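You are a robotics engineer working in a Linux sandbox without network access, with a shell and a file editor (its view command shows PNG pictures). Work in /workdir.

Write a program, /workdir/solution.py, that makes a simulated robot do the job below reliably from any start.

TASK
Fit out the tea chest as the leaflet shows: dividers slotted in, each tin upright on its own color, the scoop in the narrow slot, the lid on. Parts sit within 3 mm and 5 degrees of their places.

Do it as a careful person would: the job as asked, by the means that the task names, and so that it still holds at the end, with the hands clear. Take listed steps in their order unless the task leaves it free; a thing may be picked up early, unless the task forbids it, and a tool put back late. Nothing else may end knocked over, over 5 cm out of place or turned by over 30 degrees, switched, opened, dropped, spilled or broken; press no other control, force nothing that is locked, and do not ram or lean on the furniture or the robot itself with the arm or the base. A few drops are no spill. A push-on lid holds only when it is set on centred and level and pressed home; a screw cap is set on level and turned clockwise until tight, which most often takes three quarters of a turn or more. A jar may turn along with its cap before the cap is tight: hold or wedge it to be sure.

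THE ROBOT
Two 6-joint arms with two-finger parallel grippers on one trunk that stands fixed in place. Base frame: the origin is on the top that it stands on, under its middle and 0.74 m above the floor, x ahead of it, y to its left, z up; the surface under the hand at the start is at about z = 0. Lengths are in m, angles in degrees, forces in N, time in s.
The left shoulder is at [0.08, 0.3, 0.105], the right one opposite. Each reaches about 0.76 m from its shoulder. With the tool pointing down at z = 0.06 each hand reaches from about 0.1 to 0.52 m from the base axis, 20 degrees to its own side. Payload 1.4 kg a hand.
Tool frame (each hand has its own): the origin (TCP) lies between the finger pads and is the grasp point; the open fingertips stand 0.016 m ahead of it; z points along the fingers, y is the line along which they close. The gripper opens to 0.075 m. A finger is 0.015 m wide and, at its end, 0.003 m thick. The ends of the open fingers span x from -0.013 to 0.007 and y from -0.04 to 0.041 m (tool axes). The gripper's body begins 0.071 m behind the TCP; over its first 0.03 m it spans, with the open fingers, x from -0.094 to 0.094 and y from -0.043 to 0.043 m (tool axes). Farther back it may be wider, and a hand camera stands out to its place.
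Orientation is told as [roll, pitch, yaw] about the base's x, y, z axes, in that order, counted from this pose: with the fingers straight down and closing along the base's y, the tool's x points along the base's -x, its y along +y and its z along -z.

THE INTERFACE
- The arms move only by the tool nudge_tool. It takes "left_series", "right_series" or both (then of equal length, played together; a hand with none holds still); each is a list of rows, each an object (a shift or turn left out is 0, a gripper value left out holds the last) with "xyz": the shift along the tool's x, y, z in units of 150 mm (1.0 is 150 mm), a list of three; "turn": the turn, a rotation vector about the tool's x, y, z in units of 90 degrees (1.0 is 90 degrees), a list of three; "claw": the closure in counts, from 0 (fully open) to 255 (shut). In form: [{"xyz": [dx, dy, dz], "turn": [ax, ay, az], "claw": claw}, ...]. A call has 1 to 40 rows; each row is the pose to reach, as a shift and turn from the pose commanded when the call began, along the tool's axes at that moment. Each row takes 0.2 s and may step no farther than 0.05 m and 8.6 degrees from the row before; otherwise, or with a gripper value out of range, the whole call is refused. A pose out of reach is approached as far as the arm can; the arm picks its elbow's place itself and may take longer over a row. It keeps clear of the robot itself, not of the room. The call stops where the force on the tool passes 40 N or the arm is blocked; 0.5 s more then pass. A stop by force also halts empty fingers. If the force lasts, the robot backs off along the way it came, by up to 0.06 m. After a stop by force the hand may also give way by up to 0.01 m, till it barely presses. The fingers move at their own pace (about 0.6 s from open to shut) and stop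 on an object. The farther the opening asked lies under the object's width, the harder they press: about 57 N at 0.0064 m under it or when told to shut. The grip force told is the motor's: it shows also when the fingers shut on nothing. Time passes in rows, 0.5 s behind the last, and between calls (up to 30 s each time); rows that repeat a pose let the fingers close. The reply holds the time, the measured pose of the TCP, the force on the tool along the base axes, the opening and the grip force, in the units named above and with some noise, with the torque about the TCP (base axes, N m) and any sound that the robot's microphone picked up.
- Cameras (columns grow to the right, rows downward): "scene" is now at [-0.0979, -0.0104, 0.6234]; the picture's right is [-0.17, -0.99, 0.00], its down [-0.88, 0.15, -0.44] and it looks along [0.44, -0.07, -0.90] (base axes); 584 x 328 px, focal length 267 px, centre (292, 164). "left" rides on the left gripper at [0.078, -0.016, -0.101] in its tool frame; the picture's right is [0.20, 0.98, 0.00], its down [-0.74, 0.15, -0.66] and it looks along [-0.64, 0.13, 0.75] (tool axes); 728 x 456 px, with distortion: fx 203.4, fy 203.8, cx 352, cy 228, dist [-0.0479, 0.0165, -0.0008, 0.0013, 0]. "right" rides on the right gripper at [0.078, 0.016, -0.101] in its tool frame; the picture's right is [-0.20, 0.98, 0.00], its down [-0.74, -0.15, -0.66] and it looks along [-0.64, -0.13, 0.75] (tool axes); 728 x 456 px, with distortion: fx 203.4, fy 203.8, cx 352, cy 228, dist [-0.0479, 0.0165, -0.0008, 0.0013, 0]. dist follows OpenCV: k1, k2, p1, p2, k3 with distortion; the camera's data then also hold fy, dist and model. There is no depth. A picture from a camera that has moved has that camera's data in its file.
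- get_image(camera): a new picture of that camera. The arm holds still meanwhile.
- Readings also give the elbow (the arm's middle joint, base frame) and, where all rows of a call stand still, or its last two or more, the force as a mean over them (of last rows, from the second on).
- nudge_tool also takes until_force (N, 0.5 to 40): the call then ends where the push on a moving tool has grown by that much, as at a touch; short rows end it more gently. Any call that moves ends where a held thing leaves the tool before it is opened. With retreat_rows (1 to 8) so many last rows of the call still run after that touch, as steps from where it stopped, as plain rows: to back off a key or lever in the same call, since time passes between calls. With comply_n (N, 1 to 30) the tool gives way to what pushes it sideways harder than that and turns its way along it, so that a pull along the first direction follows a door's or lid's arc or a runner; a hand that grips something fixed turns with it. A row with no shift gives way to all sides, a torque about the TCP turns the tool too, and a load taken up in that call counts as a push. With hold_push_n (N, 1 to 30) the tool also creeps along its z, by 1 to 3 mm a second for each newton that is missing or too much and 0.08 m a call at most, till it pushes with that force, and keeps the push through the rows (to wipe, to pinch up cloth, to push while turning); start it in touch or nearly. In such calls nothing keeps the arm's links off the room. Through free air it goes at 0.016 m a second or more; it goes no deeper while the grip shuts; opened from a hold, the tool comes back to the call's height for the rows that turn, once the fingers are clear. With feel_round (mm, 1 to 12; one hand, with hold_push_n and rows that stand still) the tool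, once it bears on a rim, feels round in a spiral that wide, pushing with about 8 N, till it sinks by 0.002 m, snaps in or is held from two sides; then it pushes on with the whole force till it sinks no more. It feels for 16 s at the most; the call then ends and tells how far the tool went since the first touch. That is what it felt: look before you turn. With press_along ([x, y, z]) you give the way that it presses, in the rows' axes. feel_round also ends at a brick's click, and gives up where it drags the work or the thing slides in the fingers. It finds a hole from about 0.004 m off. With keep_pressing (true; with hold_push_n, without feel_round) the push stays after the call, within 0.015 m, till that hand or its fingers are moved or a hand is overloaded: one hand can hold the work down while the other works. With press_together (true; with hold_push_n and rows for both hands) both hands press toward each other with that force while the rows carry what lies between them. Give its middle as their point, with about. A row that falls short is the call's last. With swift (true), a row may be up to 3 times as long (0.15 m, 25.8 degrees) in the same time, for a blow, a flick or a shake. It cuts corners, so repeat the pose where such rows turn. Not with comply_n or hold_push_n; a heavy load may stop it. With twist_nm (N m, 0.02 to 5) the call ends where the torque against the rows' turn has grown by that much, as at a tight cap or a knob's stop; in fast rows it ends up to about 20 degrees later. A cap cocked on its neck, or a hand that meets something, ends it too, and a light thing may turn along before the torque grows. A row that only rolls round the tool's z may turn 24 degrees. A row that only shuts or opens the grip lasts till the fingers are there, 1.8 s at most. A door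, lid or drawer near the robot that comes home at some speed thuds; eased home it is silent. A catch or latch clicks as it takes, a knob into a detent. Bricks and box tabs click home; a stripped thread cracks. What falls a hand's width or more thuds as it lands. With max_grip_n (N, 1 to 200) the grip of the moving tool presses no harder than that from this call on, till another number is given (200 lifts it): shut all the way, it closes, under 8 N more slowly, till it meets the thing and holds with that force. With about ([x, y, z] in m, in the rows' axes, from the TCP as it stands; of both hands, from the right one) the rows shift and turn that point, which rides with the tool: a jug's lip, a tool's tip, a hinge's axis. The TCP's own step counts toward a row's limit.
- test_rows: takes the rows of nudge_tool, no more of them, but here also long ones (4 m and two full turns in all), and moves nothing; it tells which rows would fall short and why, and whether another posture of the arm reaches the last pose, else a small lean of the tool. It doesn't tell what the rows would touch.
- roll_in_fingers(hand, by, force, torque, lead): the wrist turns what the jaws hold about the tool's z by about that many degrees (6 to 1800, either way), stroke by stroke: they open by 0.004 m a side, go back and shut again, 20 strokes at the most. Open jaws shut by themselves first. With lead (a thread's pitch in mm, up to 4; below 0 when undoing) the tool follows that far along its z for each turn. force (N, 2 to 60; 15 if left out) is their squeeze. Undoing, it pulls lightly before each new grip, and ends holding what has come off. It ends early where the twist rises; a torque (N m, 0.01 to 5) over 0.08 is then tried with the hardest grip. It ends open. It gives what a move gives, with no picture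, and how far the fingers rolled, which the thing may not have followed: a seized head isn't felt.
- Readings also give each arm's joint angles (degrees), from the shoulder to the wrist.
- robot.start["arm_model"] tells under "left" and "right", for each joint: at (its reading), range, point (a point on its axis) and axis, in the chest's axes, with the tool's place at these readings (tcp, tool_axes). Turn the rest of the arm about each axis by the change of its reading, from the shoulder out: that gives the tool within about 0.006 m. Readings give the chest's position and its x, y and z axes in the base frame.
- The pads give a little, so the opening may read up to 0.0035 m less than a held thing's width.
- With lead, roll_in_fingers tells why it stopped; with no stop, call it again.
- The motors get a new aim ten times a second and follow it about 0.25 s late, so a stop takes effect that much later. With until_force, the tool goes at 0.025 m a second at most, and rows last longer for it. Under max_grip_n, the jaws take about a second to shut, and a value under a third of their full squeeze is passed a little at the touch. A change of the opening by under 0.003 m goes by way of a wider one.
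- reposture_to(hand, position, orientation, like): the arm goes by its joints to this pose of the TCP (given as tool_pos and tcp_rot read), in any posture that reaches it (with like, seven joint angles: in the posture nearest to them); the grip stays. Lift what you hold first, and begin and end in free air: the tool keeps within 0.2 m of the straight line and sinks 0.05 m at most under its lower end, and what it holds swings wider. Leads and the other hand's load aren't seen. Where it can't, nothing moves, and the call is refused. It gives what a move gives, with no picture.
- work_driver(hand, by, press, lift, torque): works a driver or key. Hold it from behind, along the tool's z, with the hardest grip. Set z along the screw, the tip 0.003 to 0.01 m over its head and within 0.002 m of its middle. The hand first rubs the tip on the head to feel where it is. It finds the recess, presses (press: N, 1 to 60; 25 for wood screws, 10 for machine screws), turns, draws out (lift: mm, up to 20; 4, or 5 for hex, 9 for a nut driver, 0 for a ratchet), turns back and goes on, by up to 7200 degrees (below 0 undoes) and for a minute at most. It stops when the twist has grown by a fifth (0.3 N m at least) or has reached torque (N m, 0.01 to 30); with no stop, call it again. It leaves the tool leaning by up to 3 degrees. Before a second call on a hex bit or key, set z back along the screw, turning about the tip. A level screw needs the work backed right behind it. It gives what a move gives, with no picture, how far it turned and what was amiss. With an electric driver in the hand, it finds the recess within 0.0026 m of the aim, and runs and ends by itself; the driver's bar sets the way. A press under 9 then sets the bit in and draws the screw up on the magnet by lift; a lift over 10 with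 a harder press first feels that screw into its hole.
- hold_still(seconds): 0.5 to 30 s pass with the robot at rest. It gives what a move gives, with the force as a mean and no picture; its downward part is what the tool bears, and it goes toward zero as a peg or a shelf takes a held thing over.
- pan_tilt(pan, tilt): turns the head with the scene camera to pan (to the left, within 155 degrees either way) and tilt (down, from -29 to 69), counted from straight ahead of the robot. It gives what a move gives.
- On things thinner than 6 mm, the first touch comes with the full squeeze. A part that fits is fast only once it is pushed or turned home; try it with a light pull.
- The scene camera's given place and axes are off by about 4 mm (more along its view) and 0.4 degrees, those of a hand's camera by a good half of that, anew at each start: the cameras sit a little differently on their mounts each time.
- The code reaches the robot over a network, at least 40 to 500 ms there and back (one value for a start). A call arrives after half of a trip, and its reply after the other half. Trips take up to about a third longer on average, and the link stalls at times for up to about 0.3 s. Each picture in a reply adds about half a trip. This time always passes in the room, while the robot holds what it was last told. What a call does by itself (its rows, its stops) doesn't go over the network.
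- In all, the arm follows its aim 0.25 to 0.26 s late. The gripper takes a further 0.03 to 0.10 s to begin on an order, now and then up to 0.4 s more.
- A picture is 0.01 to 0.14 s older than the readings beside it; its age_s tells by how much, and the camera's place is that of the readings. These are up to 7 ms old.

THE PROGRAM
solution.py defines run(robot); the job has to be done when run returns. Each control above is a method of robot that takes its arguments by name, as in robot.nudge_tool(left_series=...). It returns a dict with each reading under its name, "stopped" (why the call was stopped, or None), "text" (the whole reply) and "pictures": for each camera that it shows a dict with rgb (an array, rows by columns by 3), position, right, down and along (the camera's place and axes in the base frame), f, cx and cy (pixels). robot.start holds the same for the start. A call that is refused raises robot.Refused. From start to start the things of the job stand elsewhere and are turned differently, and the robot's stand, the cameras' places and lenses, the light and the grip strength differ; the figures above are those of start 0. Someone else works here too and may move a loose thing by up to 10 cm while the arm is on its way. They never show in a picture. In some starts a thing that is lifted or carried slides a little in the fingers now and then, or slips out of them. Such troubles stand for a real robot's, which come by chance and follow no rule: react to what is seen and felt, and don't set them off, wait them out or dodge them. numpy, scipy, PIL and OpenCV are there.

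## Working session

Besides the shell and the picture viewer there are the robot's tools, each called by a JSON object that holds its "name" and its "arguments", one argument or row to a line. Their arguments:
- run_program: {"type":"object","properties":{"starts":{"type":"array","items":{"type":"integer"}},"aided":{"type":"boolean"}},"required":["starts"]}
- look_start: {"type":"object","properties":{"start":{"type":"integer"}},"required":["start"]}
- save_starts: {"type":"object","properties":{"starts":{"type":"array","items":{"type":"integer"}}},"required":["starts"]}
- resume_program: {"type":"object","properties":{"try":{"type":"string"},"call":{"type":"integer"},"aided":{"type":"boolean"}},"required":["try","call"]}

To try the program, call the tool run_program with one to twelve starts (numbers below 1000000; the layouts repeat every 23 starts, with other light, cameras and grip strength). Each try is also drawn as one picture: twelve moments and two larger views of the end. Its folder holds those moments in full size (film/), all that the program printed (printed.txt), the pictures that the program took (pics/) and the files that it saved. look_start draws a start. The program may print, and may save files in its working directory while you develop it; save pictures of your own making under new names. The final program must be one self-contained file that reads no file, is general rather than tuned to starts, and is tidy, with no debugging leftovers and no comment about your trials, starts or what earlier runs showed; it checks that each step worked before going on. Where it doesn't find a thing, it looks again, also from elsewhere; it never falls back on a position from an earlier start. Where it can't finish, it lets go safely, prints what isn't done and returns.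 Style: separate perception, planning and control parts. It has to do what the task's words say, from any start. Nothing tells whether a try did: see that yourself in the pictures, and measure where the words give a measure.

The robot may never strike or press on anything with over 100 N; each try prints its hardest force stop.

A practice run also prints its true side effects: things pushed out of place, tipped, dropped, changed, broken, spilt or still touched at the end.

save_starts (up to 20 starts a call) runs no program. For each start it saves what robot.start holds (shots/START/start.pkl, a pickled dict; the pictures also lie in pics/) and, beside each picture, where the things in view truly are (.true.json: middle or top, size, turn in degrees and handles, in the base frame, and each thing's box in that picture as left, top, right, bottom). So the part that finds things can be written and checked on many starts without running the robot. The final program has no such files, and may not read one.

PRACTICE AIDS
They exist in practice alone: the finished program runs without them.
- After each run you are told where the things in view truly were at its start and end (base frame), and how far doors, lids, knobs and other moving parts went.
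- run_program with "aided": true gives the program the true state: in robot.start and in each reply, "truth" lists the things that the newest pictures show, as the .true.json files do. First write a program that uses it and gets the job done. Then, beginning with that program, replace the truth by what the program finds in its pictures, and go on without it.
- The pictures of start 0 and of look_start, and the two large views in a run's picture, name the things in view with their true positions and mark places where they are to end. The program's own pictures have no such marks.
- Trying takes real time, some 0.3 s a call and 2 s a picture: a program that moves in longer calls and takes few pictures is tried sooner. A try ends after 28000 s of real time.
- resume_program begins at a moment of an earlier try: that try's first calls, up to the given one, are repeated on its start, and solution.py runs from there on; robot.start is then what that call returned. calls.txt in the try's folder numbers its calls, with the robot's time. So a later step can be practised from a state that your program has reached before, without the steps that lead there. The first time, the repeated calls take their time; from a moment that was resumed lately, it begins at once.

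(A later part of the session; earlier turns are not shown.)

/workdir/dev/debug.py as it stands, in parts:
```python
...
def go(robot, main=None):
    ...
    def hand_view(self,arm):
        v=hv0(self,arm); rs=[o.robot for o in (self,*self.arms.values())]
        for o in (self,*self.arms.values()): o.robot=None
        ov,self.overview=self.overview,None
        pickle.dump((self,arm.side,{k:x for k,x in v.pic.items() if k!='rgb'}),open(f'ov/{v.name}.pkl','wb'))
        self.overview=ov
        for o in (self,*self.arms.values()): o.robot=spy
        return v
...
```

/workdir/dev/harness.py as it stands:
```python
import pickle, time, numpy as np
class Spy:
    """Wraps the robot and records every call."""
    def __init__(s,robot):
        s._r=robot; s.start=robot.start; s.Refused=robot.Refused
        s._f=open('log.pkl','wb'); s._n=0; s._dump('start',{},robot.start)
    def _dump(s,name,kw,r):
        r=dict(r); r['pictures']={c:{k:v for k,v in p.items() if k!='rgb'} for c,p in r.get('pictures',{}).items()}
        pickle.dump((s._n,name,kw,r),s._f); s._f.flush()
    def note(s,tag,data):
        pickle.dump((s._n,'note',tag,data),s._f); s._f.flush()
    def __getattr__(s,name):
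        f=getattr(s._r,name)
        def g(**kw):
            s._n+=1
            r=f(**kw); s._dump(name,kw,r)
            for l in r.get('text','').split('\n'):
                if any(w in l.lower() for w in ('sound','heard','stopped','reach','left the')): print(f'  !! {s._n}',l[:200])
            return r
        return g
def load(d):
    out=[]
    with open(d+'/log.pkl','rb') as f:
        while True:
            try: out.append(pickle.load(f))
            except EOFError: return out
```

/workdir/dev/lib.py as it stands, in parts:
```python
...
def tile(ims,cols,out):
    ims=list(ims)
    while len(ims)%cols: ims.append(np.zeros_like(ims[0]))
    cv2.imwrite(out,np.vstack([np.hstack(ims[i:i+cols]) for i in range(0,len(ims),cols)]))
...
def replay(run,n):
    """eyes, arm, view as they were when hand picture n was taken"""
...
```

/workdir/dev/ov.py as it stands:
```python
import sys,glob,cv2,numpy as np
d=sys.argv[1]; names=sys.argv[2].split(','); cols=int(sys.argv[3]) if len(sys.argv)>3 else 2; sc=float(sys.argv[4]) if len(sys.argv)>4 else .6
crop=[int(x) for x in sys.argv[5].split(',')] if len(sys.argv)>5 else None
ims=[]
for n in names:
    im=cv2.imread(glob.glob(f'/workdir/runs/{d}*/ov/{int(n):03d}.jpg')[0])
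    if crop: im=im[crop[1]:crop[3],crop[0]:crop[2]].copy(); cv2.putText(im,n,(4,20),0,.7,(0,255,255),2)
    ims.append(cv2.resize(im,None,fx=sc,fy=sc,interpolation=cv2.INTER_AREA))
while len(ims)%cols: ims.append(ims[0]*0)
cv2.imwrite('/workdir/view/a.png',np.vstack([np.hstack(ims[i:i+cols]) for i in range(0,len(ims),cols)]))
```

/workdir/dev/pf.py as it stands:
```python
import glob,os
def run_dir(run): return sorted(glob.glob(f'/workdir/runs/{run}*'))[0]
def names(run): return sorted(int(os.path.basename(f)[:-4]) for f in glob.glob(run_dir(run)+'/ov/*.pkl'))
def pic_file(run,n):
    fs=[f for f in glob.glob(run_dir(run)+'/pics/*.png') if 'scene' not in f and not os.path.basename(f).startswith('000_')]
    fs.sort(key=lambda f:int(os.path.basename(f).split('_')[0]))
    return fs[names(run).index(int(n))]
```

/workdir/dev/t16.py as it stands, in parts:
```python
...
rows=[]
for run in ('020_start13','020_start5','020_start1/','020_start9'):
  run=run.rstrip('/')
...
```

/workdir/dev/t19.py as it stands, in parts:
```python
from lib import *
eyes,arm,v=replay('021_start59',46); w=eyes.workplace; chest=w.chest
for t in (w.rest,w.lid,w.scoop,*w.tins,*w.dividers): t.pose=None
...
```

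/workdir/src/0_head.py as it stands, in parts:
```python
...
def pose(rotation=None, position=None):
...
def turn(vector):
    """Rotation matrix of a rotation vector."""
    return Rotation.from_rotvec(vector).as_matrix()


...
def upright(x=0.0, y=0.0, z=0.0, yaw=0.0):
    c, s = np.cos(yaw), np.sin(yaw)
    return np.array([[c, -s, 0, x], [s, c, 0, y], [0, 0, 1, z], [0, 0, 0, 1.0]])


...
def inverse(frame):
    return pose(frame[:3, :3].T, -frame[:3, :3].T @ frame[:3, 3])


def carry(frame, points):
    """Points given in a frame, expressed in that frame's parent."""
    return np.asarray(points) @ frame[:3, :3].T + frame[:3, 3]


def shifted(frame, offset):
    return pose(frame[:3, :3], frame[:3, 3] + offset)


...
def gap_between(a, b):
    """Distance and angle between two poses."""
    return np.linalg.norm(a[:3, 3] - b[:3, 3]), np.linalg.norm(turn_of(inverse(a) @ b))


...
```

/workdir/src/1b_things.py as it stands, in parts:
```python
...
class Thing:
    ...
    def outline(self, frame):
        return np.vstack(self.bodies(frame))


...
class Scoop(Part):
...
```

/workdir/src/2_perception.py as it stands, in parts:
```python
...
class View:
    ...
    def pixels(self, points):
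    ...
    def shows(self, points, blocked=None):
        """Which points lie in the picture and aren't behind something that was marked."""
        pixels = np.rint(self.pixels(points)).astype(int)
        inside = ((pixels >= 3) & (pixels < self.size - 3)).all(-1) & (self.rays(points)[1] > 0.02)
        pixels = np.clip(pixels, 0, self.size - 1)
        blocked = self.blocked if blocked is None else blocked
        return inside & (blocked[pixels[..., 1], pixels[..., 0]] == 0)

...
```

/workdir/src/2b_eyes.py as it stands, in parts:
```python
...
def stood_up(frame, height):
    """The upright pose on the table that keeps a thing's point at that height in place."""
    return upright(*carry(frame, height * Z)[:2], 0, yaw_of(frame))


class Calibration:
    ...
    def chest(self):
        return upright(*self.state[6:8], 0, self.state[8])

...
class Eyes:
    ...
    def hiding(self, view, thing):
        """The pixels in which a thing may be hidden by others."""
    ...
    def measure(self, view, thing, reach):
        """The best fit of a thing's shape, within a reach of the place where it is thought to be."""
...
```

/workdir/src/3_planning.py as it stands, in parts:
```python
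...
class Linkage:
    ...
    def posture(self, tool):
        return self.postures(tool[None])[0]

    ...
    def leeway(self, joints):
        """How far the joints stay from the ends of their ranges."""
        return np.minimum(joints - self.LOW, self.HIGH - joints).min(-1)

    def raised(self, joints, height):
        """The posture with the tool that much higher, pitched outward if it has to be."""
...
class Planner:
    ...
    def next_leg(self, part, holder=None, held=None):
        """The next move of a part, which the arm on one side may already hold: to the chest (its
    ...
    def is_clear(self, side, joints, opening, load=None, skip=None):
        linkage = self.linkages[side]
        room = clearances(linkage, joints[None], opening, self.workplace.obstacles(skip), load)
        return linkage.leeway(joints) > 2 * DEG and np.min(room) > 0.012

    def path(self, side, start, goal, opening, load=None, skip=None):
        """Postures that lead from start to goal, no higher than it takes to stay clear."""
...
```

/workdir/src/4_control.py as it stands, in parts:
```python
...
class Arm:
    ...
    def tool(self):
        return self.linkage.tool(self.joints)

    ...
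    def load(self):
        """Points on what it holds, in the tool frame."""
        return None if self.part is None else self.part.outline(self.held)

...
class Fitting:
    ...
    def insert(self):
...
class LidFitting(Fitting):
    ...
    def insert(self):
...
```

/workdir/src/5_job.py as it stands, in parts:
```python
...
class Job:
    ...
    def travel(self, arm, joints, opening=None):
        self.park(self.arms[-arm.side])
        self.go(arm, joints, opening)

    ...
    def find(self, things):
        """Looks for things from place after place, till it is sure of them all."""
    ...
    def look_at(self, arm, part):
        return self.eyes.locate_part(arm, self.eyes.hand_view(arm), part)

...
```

View /workdir/view/a.png

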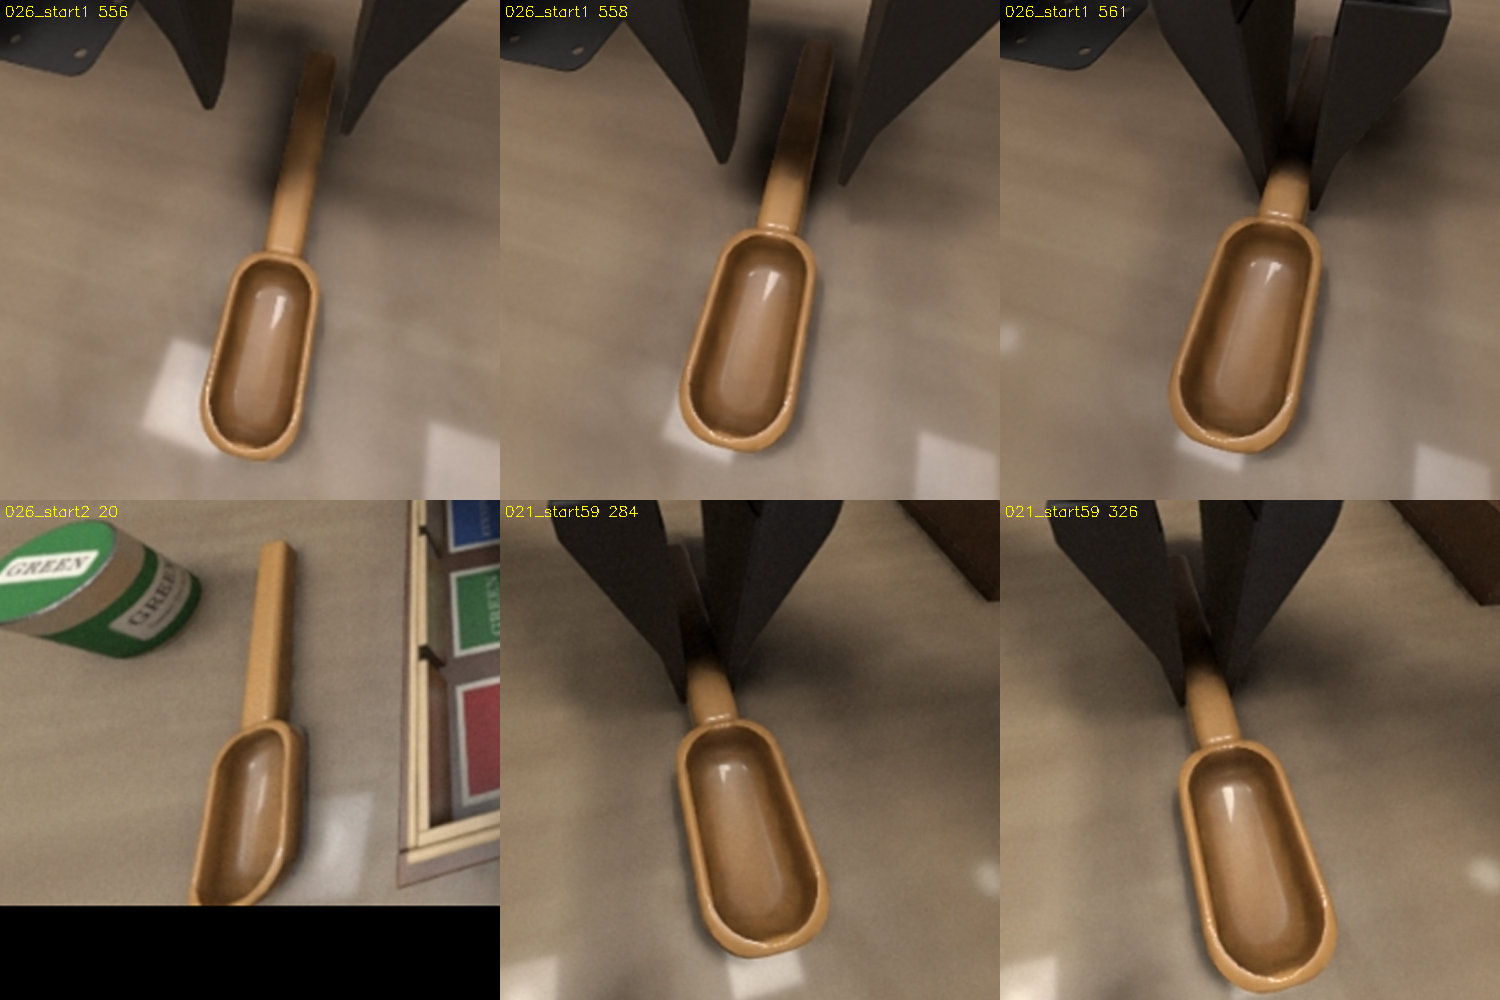

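```bash
cd /workdir; cat > dev/scoop_views.py <<'E'
from lib import *
import io,contextlib
out=[]
for run in ['021_start46','021_start51','021_start55','021_start59','026_start1','026_start2','026_start3','026_start4','020_start1','020_start13','020_start5','020_start9']:
    last=None
    for n in names(run):
        eyes,side,p=pickle.load(open(f'{run_dir(run)}/ov/{n:03d}.pkl','rb')); arm=eyes.arms[side]; s=eyes.workplace.scoop
        if s.pose is None or arm.part is s or s in eyes.workplace.chest.contents: continue
        cam=arm.tool@eyes.mounts[side]; rel=carry(inverse(s.pose),cam[:3,3])
        if np.linalg.norm(rel-[.03,0,0])>.24 or (last is not None and np.linalg.norm(rel-last)<.03): continue
        eyes,arm,v=replay(run,n); s=eyes.workplace.scoop; b=eyes.hiding(v,s)
        if v.shows(s.outline(s.pose),b).mean()<.7: continue
        f=max((eyes.measure(v,s,r) for r in (0,.02)),key=merit)
        if f.support<.45: continue
        last=rel; out.append((run,n,stood_up(f.pose,.016),b,v)); print(run,n,round(f.support,2),(rel*1000).round())
pickle.dump(out,open('/tmp/scoop_views.pkl','wb'))
ims=[]
for run,n,T,b,v in out:
    u=v.pixels(Scoop().outline(T)); c=(u.min(0)+u.max(0))/2; h=max(np.ptp(u,axis=0).max()/2+8,40); k=150/h
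    im=cv2.warpAffine(v.pic['rgb'][:,:,::-1],np.array([[-k,0,150+c[0]*k],[0,-k,150+c[1]*k]]),(300,300),flags=cv2.INTER_CUBIC); cv2.putText(im,f'{len(ims)}',(4,16),0,.5,(0,255,255)); ims.append(im)
tile(ims[:30],6,'/workdir/view/a.png')
E
cd dev; python scoop_views.py | awk '{printf "%s | ", $0} END {print ""}' | cut -c1-2500
```

```text
021_start59 251 0.69 [ 76. -18. 190.] | 021_start59 253 0.73 [ 76. -18. 143.] | 021_start59 265 0.81 [ 75. -17. 189.] | 021_start59 267 0.74 [ 76. -17. 143.] | 021_start59 279 0.81 [ 75. -17. 189.] | 021_start59 281 0.82 [ 77. -16. 143.] | 021_start59 293 0.83 [ 76. -17. 188.] | 021_start59 295 0.77 [ 75. -16. 143.] | 021_start59 307 0.85 [ 75. -17. 190.] | 021_start59 309 0.77 [ 76. -18. 142.] | 021_start59 321 0.84 [ 76. -17. 189.] | 021_start59 323 0.77 [ 75. -18. 143.] | 021_start59 350 0.76 [ 75. -17. 190.] | 021_start59 352 0.76 [ 76. -17. 142.] | 021_start59 364 0.81 [ 76. -17. 190.] | 021_start59 366 0.79 [ 75. -16. 143.] | 026_start1 556 0.75 [ 75.  16. 190.] | 026_start1 558 0.8 [ 76.  15. 144.] | 026_start1 610 0.83 [ 98.  16. 173.] | 026_start1 612 0.83 [ 98.  17. 128.] | 026_start2 28 0.72 [ 71. 108. 201.] | 026_start2 101 0.7 [ 72. -61. 177.] | 026_start3 182 0.66 [  41. -172.  160.] | 
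```

View /workdir/view/a.png

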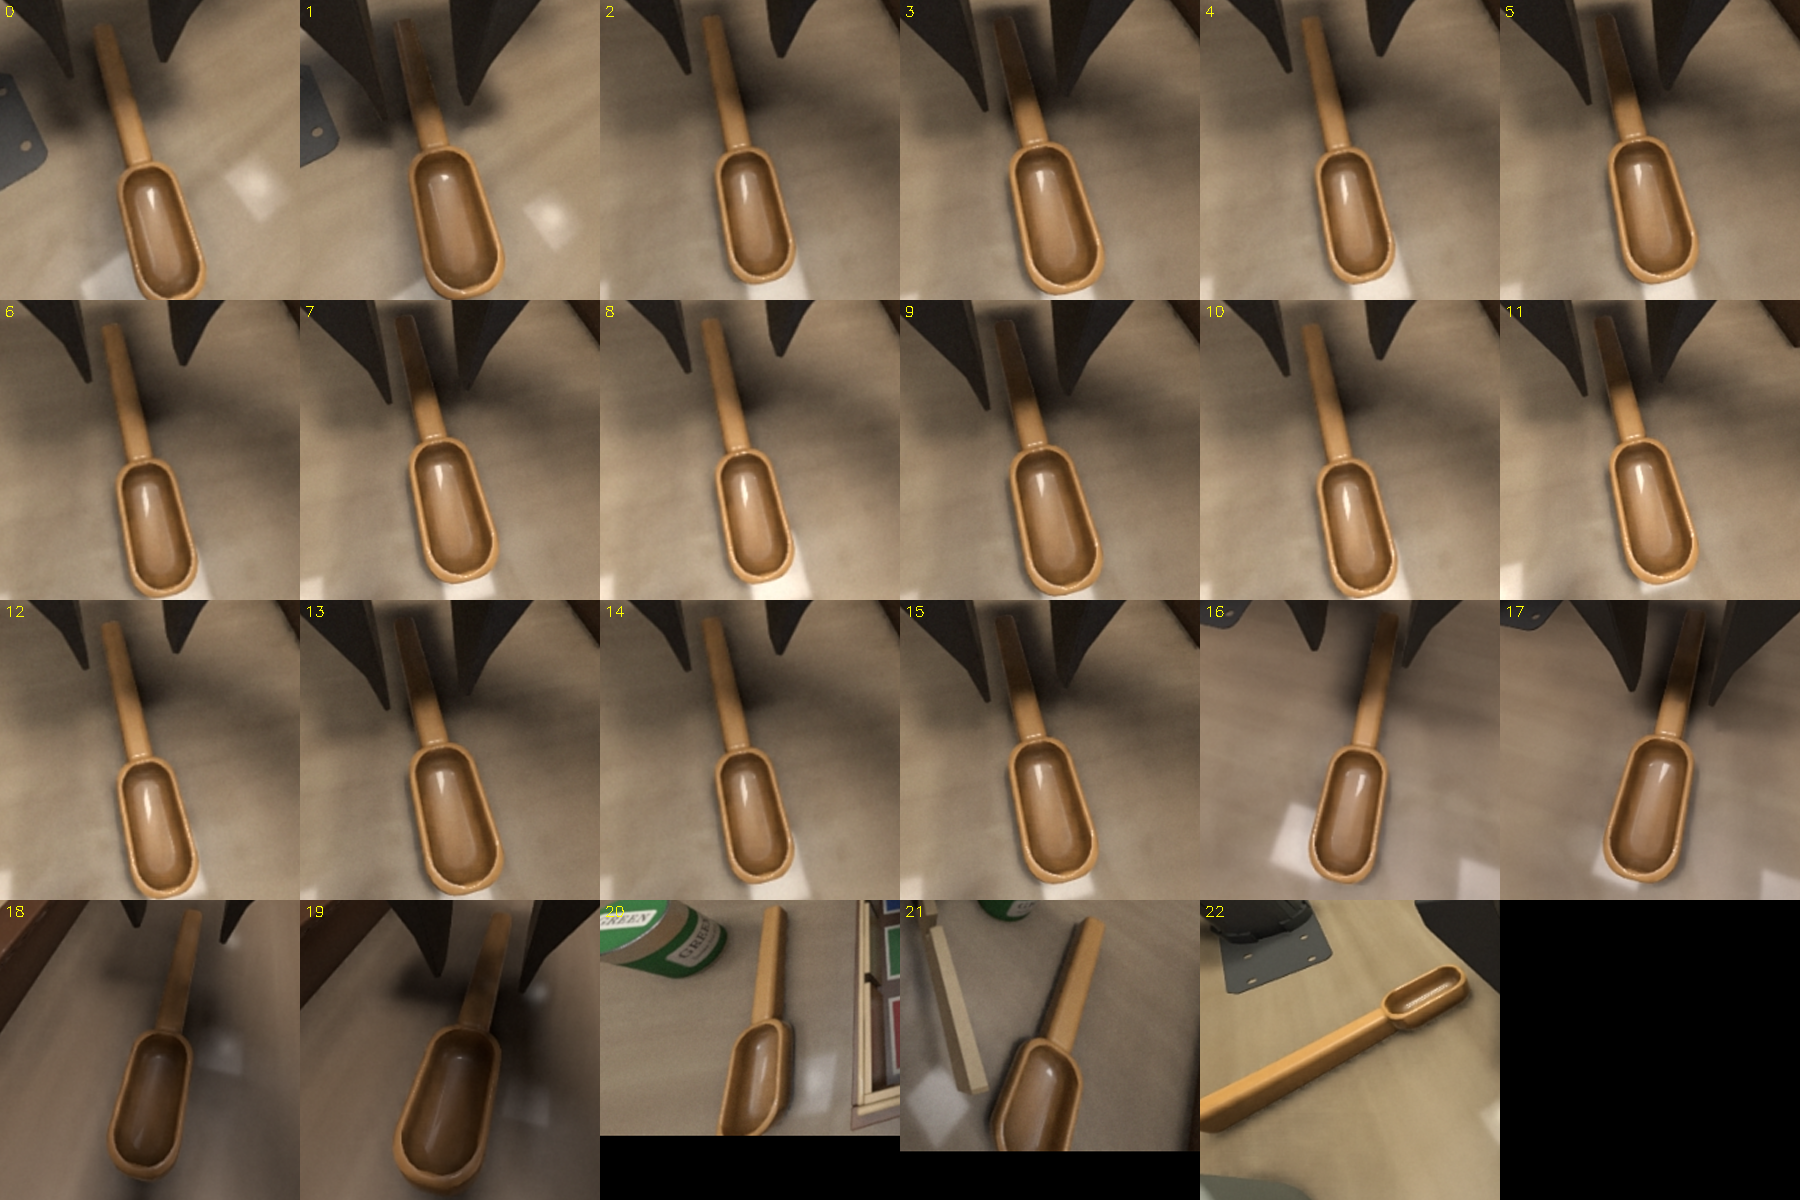

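```bash
cd /workdir; cat > dev/x7.py <<'E'
from lib import *
def main(robot):
    J=Job(robot); w=J.workplace
    J.find([w.chest,w.lid,w.rest,*w.tins,w.scoop]); arm=J.arms[1]
    for th,aim in ((w.scoop,[.025,0,.01]),(w.tins[2],[0,0,.035])):
        J.travel(arm,arm.linkage.raised(arm.linkage.posture(J.planner.next_leg(th).start),.07)); J.look_at(arm,th)
        target=carry(th.pose,aim); M=J.eyes.mounts[1]
        for el in (30,48,70):
            for az in range(0,360,45 if th is w.scoop else 120):
                best=None
                for dist in (.12,.15,.18):
                    eye=target+dist*np.array([np.cos(el*DEG)*np.cos(az*DEG),np.cos(el*DEG)*np.sin(az*DEG),np.sin(el*DEG)])
                    for tilt in range(-30,50,10):
                        for yaw in range(0,360,20):
                            R=upright(yaw=yaw*DEG)@pose(turn(tilt*DEG*Y)@np.diag([1.,-1,-1])); T=shifted(R,eye-(R@M)[:3,3])
                            if T[2,3]<.03: continue
                            j=arm.linkage.posture(T)
                            if arm.linkage.leeway(j)<6*DEG or gap_between(arm.linkage.tool(j),T)[0]>1e-4: continue
                            loc=carry(inverse(T@M),target); off=np.degrees(np.arctan2(np.hypot(loc[0],loc[1]+.25*loc[2]),loc[2]))
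                            if off<35 and (best is None or off<best[0]) and J.planner.is_clear(1,j,.075): best=(off,j)
                    if best: break
                if best:
                    try:
                        J.travel(arm,best[1],.075); v=J.eyes.hand_view(arm); print('VIEW',th.name,v.name,el,az,dist)
                    except Setback as e: print(e)
E
cat > solution.py <<'E'
import sys; sys.path.insert(0,'/workdir/dev')
import debug, x7
def run(robot): debug.go(robot, x7.main)
E
```

```text
(no output)
```

{"name": "run_program", "arguments": {
  "starts": [4]
}}

```text
start 4: the program ran to its end; ended at 63 s after 17 calls; force stops 0; side effects: none; picture: runs/027_start4/film.png
truly, at the start (base frame, m): tea chest middle [0.333, 0.134, 0.023], turned -67.0 degrees; long divider middle [0.228, -0.149, 0.027], turned -62.0 degrees; short divider middle [0.196, -0.166, 0.027], turned -62.0 degrees; short divider middle [0.165, -0.183, 0.027], turned -62.0 degrees; red tea tin middle [0.415, 0.348, 0.03], turned -58.0 degrees; green tea tin middle [0.609, 0.429, 0.03], turned 130.0 degrees; blue tea tin middle [0.068, 0.098, 0.03], turned -91.0 degrees; yellow tea tin middle [0.187, 0.435, 0.03], turned -153.0 degrees; purple tea tin middle [0.15, 0.165, 0.03], turned -46.0 degrees; black tea tin middle [0.372, -0.079, 0.03], turned -105.0 degrees; tea scoop middle [0.298, 0.385, 0.009], turned -49.0 degrees; tea chest lid middle [0.416, -0.255, 0.032], turned -86.0 degrees; candelabra arm middle [0.349, -0.516, 0.051], turned 0.0 degrees; leaflet middle [0.612, 0.126, 0.133], turned -88.0 degrees; divider rest middle [0.196, -0.166, 0.01], turned -62.0 degrees; candelabra arm middle [0.349, -0.563, 0.051], turned 0.0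 degrees
truly, at the end (base frame, m): tea chest middle [0.333, 0.134, 0.023], turned -67.0 degrees; long divider middle [0.228, -0.149, 0.027], turned -62.0 degrees; short divider middle [0.196, -0.166, 0.027], turned -62.0 degrees; short divider middle [0.165, -0.183, 0.027], turned -62.0 degrees; red tea tin middle [0.415, 0.348, 0.03], turned -58.0 degrees; green tea tin middle [0.609, 0.429, 0.03], turned 130.0 degrees; blue tea tin middle [0.068, 0.098, 0.03], turned -91.0 degrees; yellow tea tin middle [0.187, 0.435, 0.03], turned -153.0 degrees; purple tea tin middle [0.15, 0.165, 0.03], turned -46.0 degrees; black tea tin middle [0.372, -0.079, 0.03], turned -105.0 degrees; tea scoop middle [0.298, 0.385, 0.009], turned -49.0 degrees; tea chest lid middle [0.416, -0.255, 0.032], turned -86.0 degrees; large tier middle [0.42, 0.62, 0.017], turned -90.0 degrees; leaflet middle [0.612, 0.126, 0.133], turned -88.0 degrees
```

```bash
cd /workdir; tail -12 runs/027_start4/trace.txt | cut -c1-200
```

```text
    J.travel(arm,arm.linkage.raised(arm.linkage.posture(J.planner.next_leg(th).start),.07)); J.look_at(arm,th)
                                                                                             ~~~~~~~~~^^^^^^^^
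  File "/workdir/src/5_job.py", line 92, in look_at
    return self.eyes.locate_part(arm, self.eyes.hand_view(arm), part)
           ~~~~~~~~~~~~~~~~~~~~~^^^^^^^^^^^^^^^^^^^^^^^^^^^^^^^^^^^^^
  File "/workdir/src/2b_eyes.py", line 241, in locate_part
    return (self.locate(arm, view, part),) * 2
            ~~~~~~~~~~~^^^^^^^^^^^^^^^^^
  File "/workdir/src/2b_eyes.py", line 212, in locate
    raise Lost(thing)
lib.Lost: the scoop isn't where it was
real time 54
```

```bash
cd /workdir; head -9 runs/027_start4/trace.txt | cut -c1-200; python dev/ov.py 027_start4 $(ls runs/027_start4/ov/*.jpg | tail -1 | xargs basename | cut -c1-3) 1 0.6
```

```text
  find 006 {'che': 1.09, 'lid': 1.17, 'div': 1.11, 'blu': 0.91, 'gre': 1.04, 'red': 1.02, 'bla': 1.08, 'pur': 0.91, 'yel': 1.01, 'sco': 0.87}
  find 013 {'sco': 0.87}
  find 015 {}
  plan scoop 1  2.3
    [017] scoop r0 sup 0.04 n 3 d [-1.4 -3.9 -1.3] [ 0.1  0.1 -0.5]
    [017] scoop r0.04 sup 0.79 n 100 d [ -0.5 -17.6   7.5] [-0.1  9.6  1.1]
Traceback (most recent call last):
  File "/workdir/dev/debug.py", line 51, in go
    try: (main or lib.run)(spy)
```

View /workdir/view/a.png

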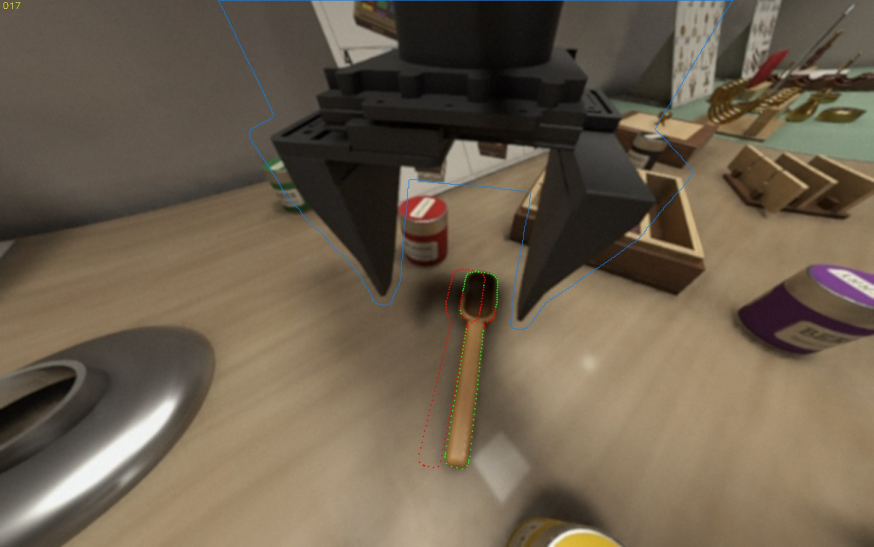

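```bash
cd /workdir; python - <<'E'
s=open('dev/x7.py').read()
s=s.replace("; J.look_at(arm,th)","\n        v=J.eyes.hand_view(arm); th.pose=stood_up(J.eyes.measure(v,th,.04).pose,th.top)")
open('dev/x7.py','w').write(s)
E
```

```text
(no output)
```

{"name": "run_program", "arguments": {
  "starts": [4]
}}

```text
start 4: the program ran to its end; ended at 250 s after 78 calls; force stops 0; side effects: none; picture: runs/028_start4/film.png
truly, at the start (base frame, m): tea chest middle [0.333, 0.134, 0.023], turned -67.0 degrees; long divider middle [0.228, -0.149, 0.027], turned -62.0 degrees; short divider middle [0.196, -0.166, 0.027], turned -62.0 degrees; short divider middle [0.165, -0.183, 0.027], turned -62.0 degrees; red tea tin middle [0.415, 0.348, 0.03], turned -58.0 degrees; green tea tin middle [0.609, 0.429, 0.03], turned 130.0 degrees; blue tea tin middle [0.068, 0.098, 0.03], turned -91.0 degrees; yellow tea tin middle [0.187, 0.435, 0.03], turned -153.0 degrees; purple tea tin middle [0.15, 0.165, 0.03], turned -46.0 degrees; black tea tin middle [0.372, -0.079, 0.03], turned -105.0 degrees; tea scoop middle [0.298, 0.385, 0.009], turned -49.0 degrees; tea chest lid middle [0.416, -0.255, 0.032], turned -86.0 degrees; candelabra arm middle [0.349, -0.516, 0.051], turned 0.0 degrees; leaflet middle [0.612, 0.126, 0.133], turned -88.0 degrees; divider rest middle [0.196, -0.166, 0.01], turned -62.0 degrees; candelabra arm middle [0.349, -0.563, 0.051], turned 0.0 degrees
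truly, at the end (base frame, m): tea chest middle [0.333, 0.134, 0.023], turned -67.0 degrees; long divider middle [0.228, -0.149, 0.027], turned -62.0 degrees; short divider middle [0.196, -0.166, 0.027], turned -62.0 degrees; short divider middle [0.165, -0.183, 0.027], turned -62.0 degrees; red tea tin middle [0.415, 0.348, 0.03], turned -58.0 degrees; green tea tin middle [0.609, 0.429, 0.03], turned 130.0 degrees; blue tea tin middle [0.068, 0.098, 0.03], turned -91.0 degrees; yellow tea tin middle [0.187, 0.435, 0.03], turned -153.0 degrees; purple tea tin middle [0.15, 0.165, 0.03], turned -46.0 degrees; black tea tin middle [0.372, -0.079, 0.03], turned -105.0 degrees; tea scoop middle [0.298, 0.385, 0.009], turned -49.0 degrees; tea chest lid middle [0.416, -0.255, 0.032], turned -86.0 degrees; large tier middle [0.42, 0.62, 0.017], turned -90.0 degrees; small tier middle [0.255, 0.61, 0.017], turned -90.0 degrees; leaflet middle [0.612, 0.126, 0.133], turned -88.0 degrees; crown middle [0.275, 0.715, 0.011], turned -90.0 degrees
```

```bash
cd /workdir; grep -c VIEW runs/028_start4/trace.txt; python - <<'E'
import sys,re; sys.path.insert(0,'dev')
from lib import *
ims=[]
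for name,n,el,az in re.findall(r'VIEW (.+) (\d+) (\d+) (\d+) ',open('runs/028_start4/trace.txt').read()):
    eyes,arm,v=replay('028',int(n)); s=eyes.workplace.scoop if name=='scoop' else eyes.workplace.tins[2]
    P=s.outline(s.pose); P=P[carry(inverse(s.pose),P)[:,0]>-.03]
    u=v.pixels(P); c=(u.min(0)+u.max(0))/2; h=max(np.ptp(u,axis=0).max()/2+10,40); k=150/h
    im=cv2.warpAffine(v.pic['rgb'][:,:,::-1],np.array([[-k,0,150+c[0]*k],[0,-k,150+c[1]*k]]),(300,300),flags=cv2.INTER_CUBIC); cv2.putText(im,f'{n} el{el} az{az}',(4,16),0,.5,(0,255,255)); ims.append(im)
tile(ims[:30],6,'view/a.png')
E
```

```text
29
```

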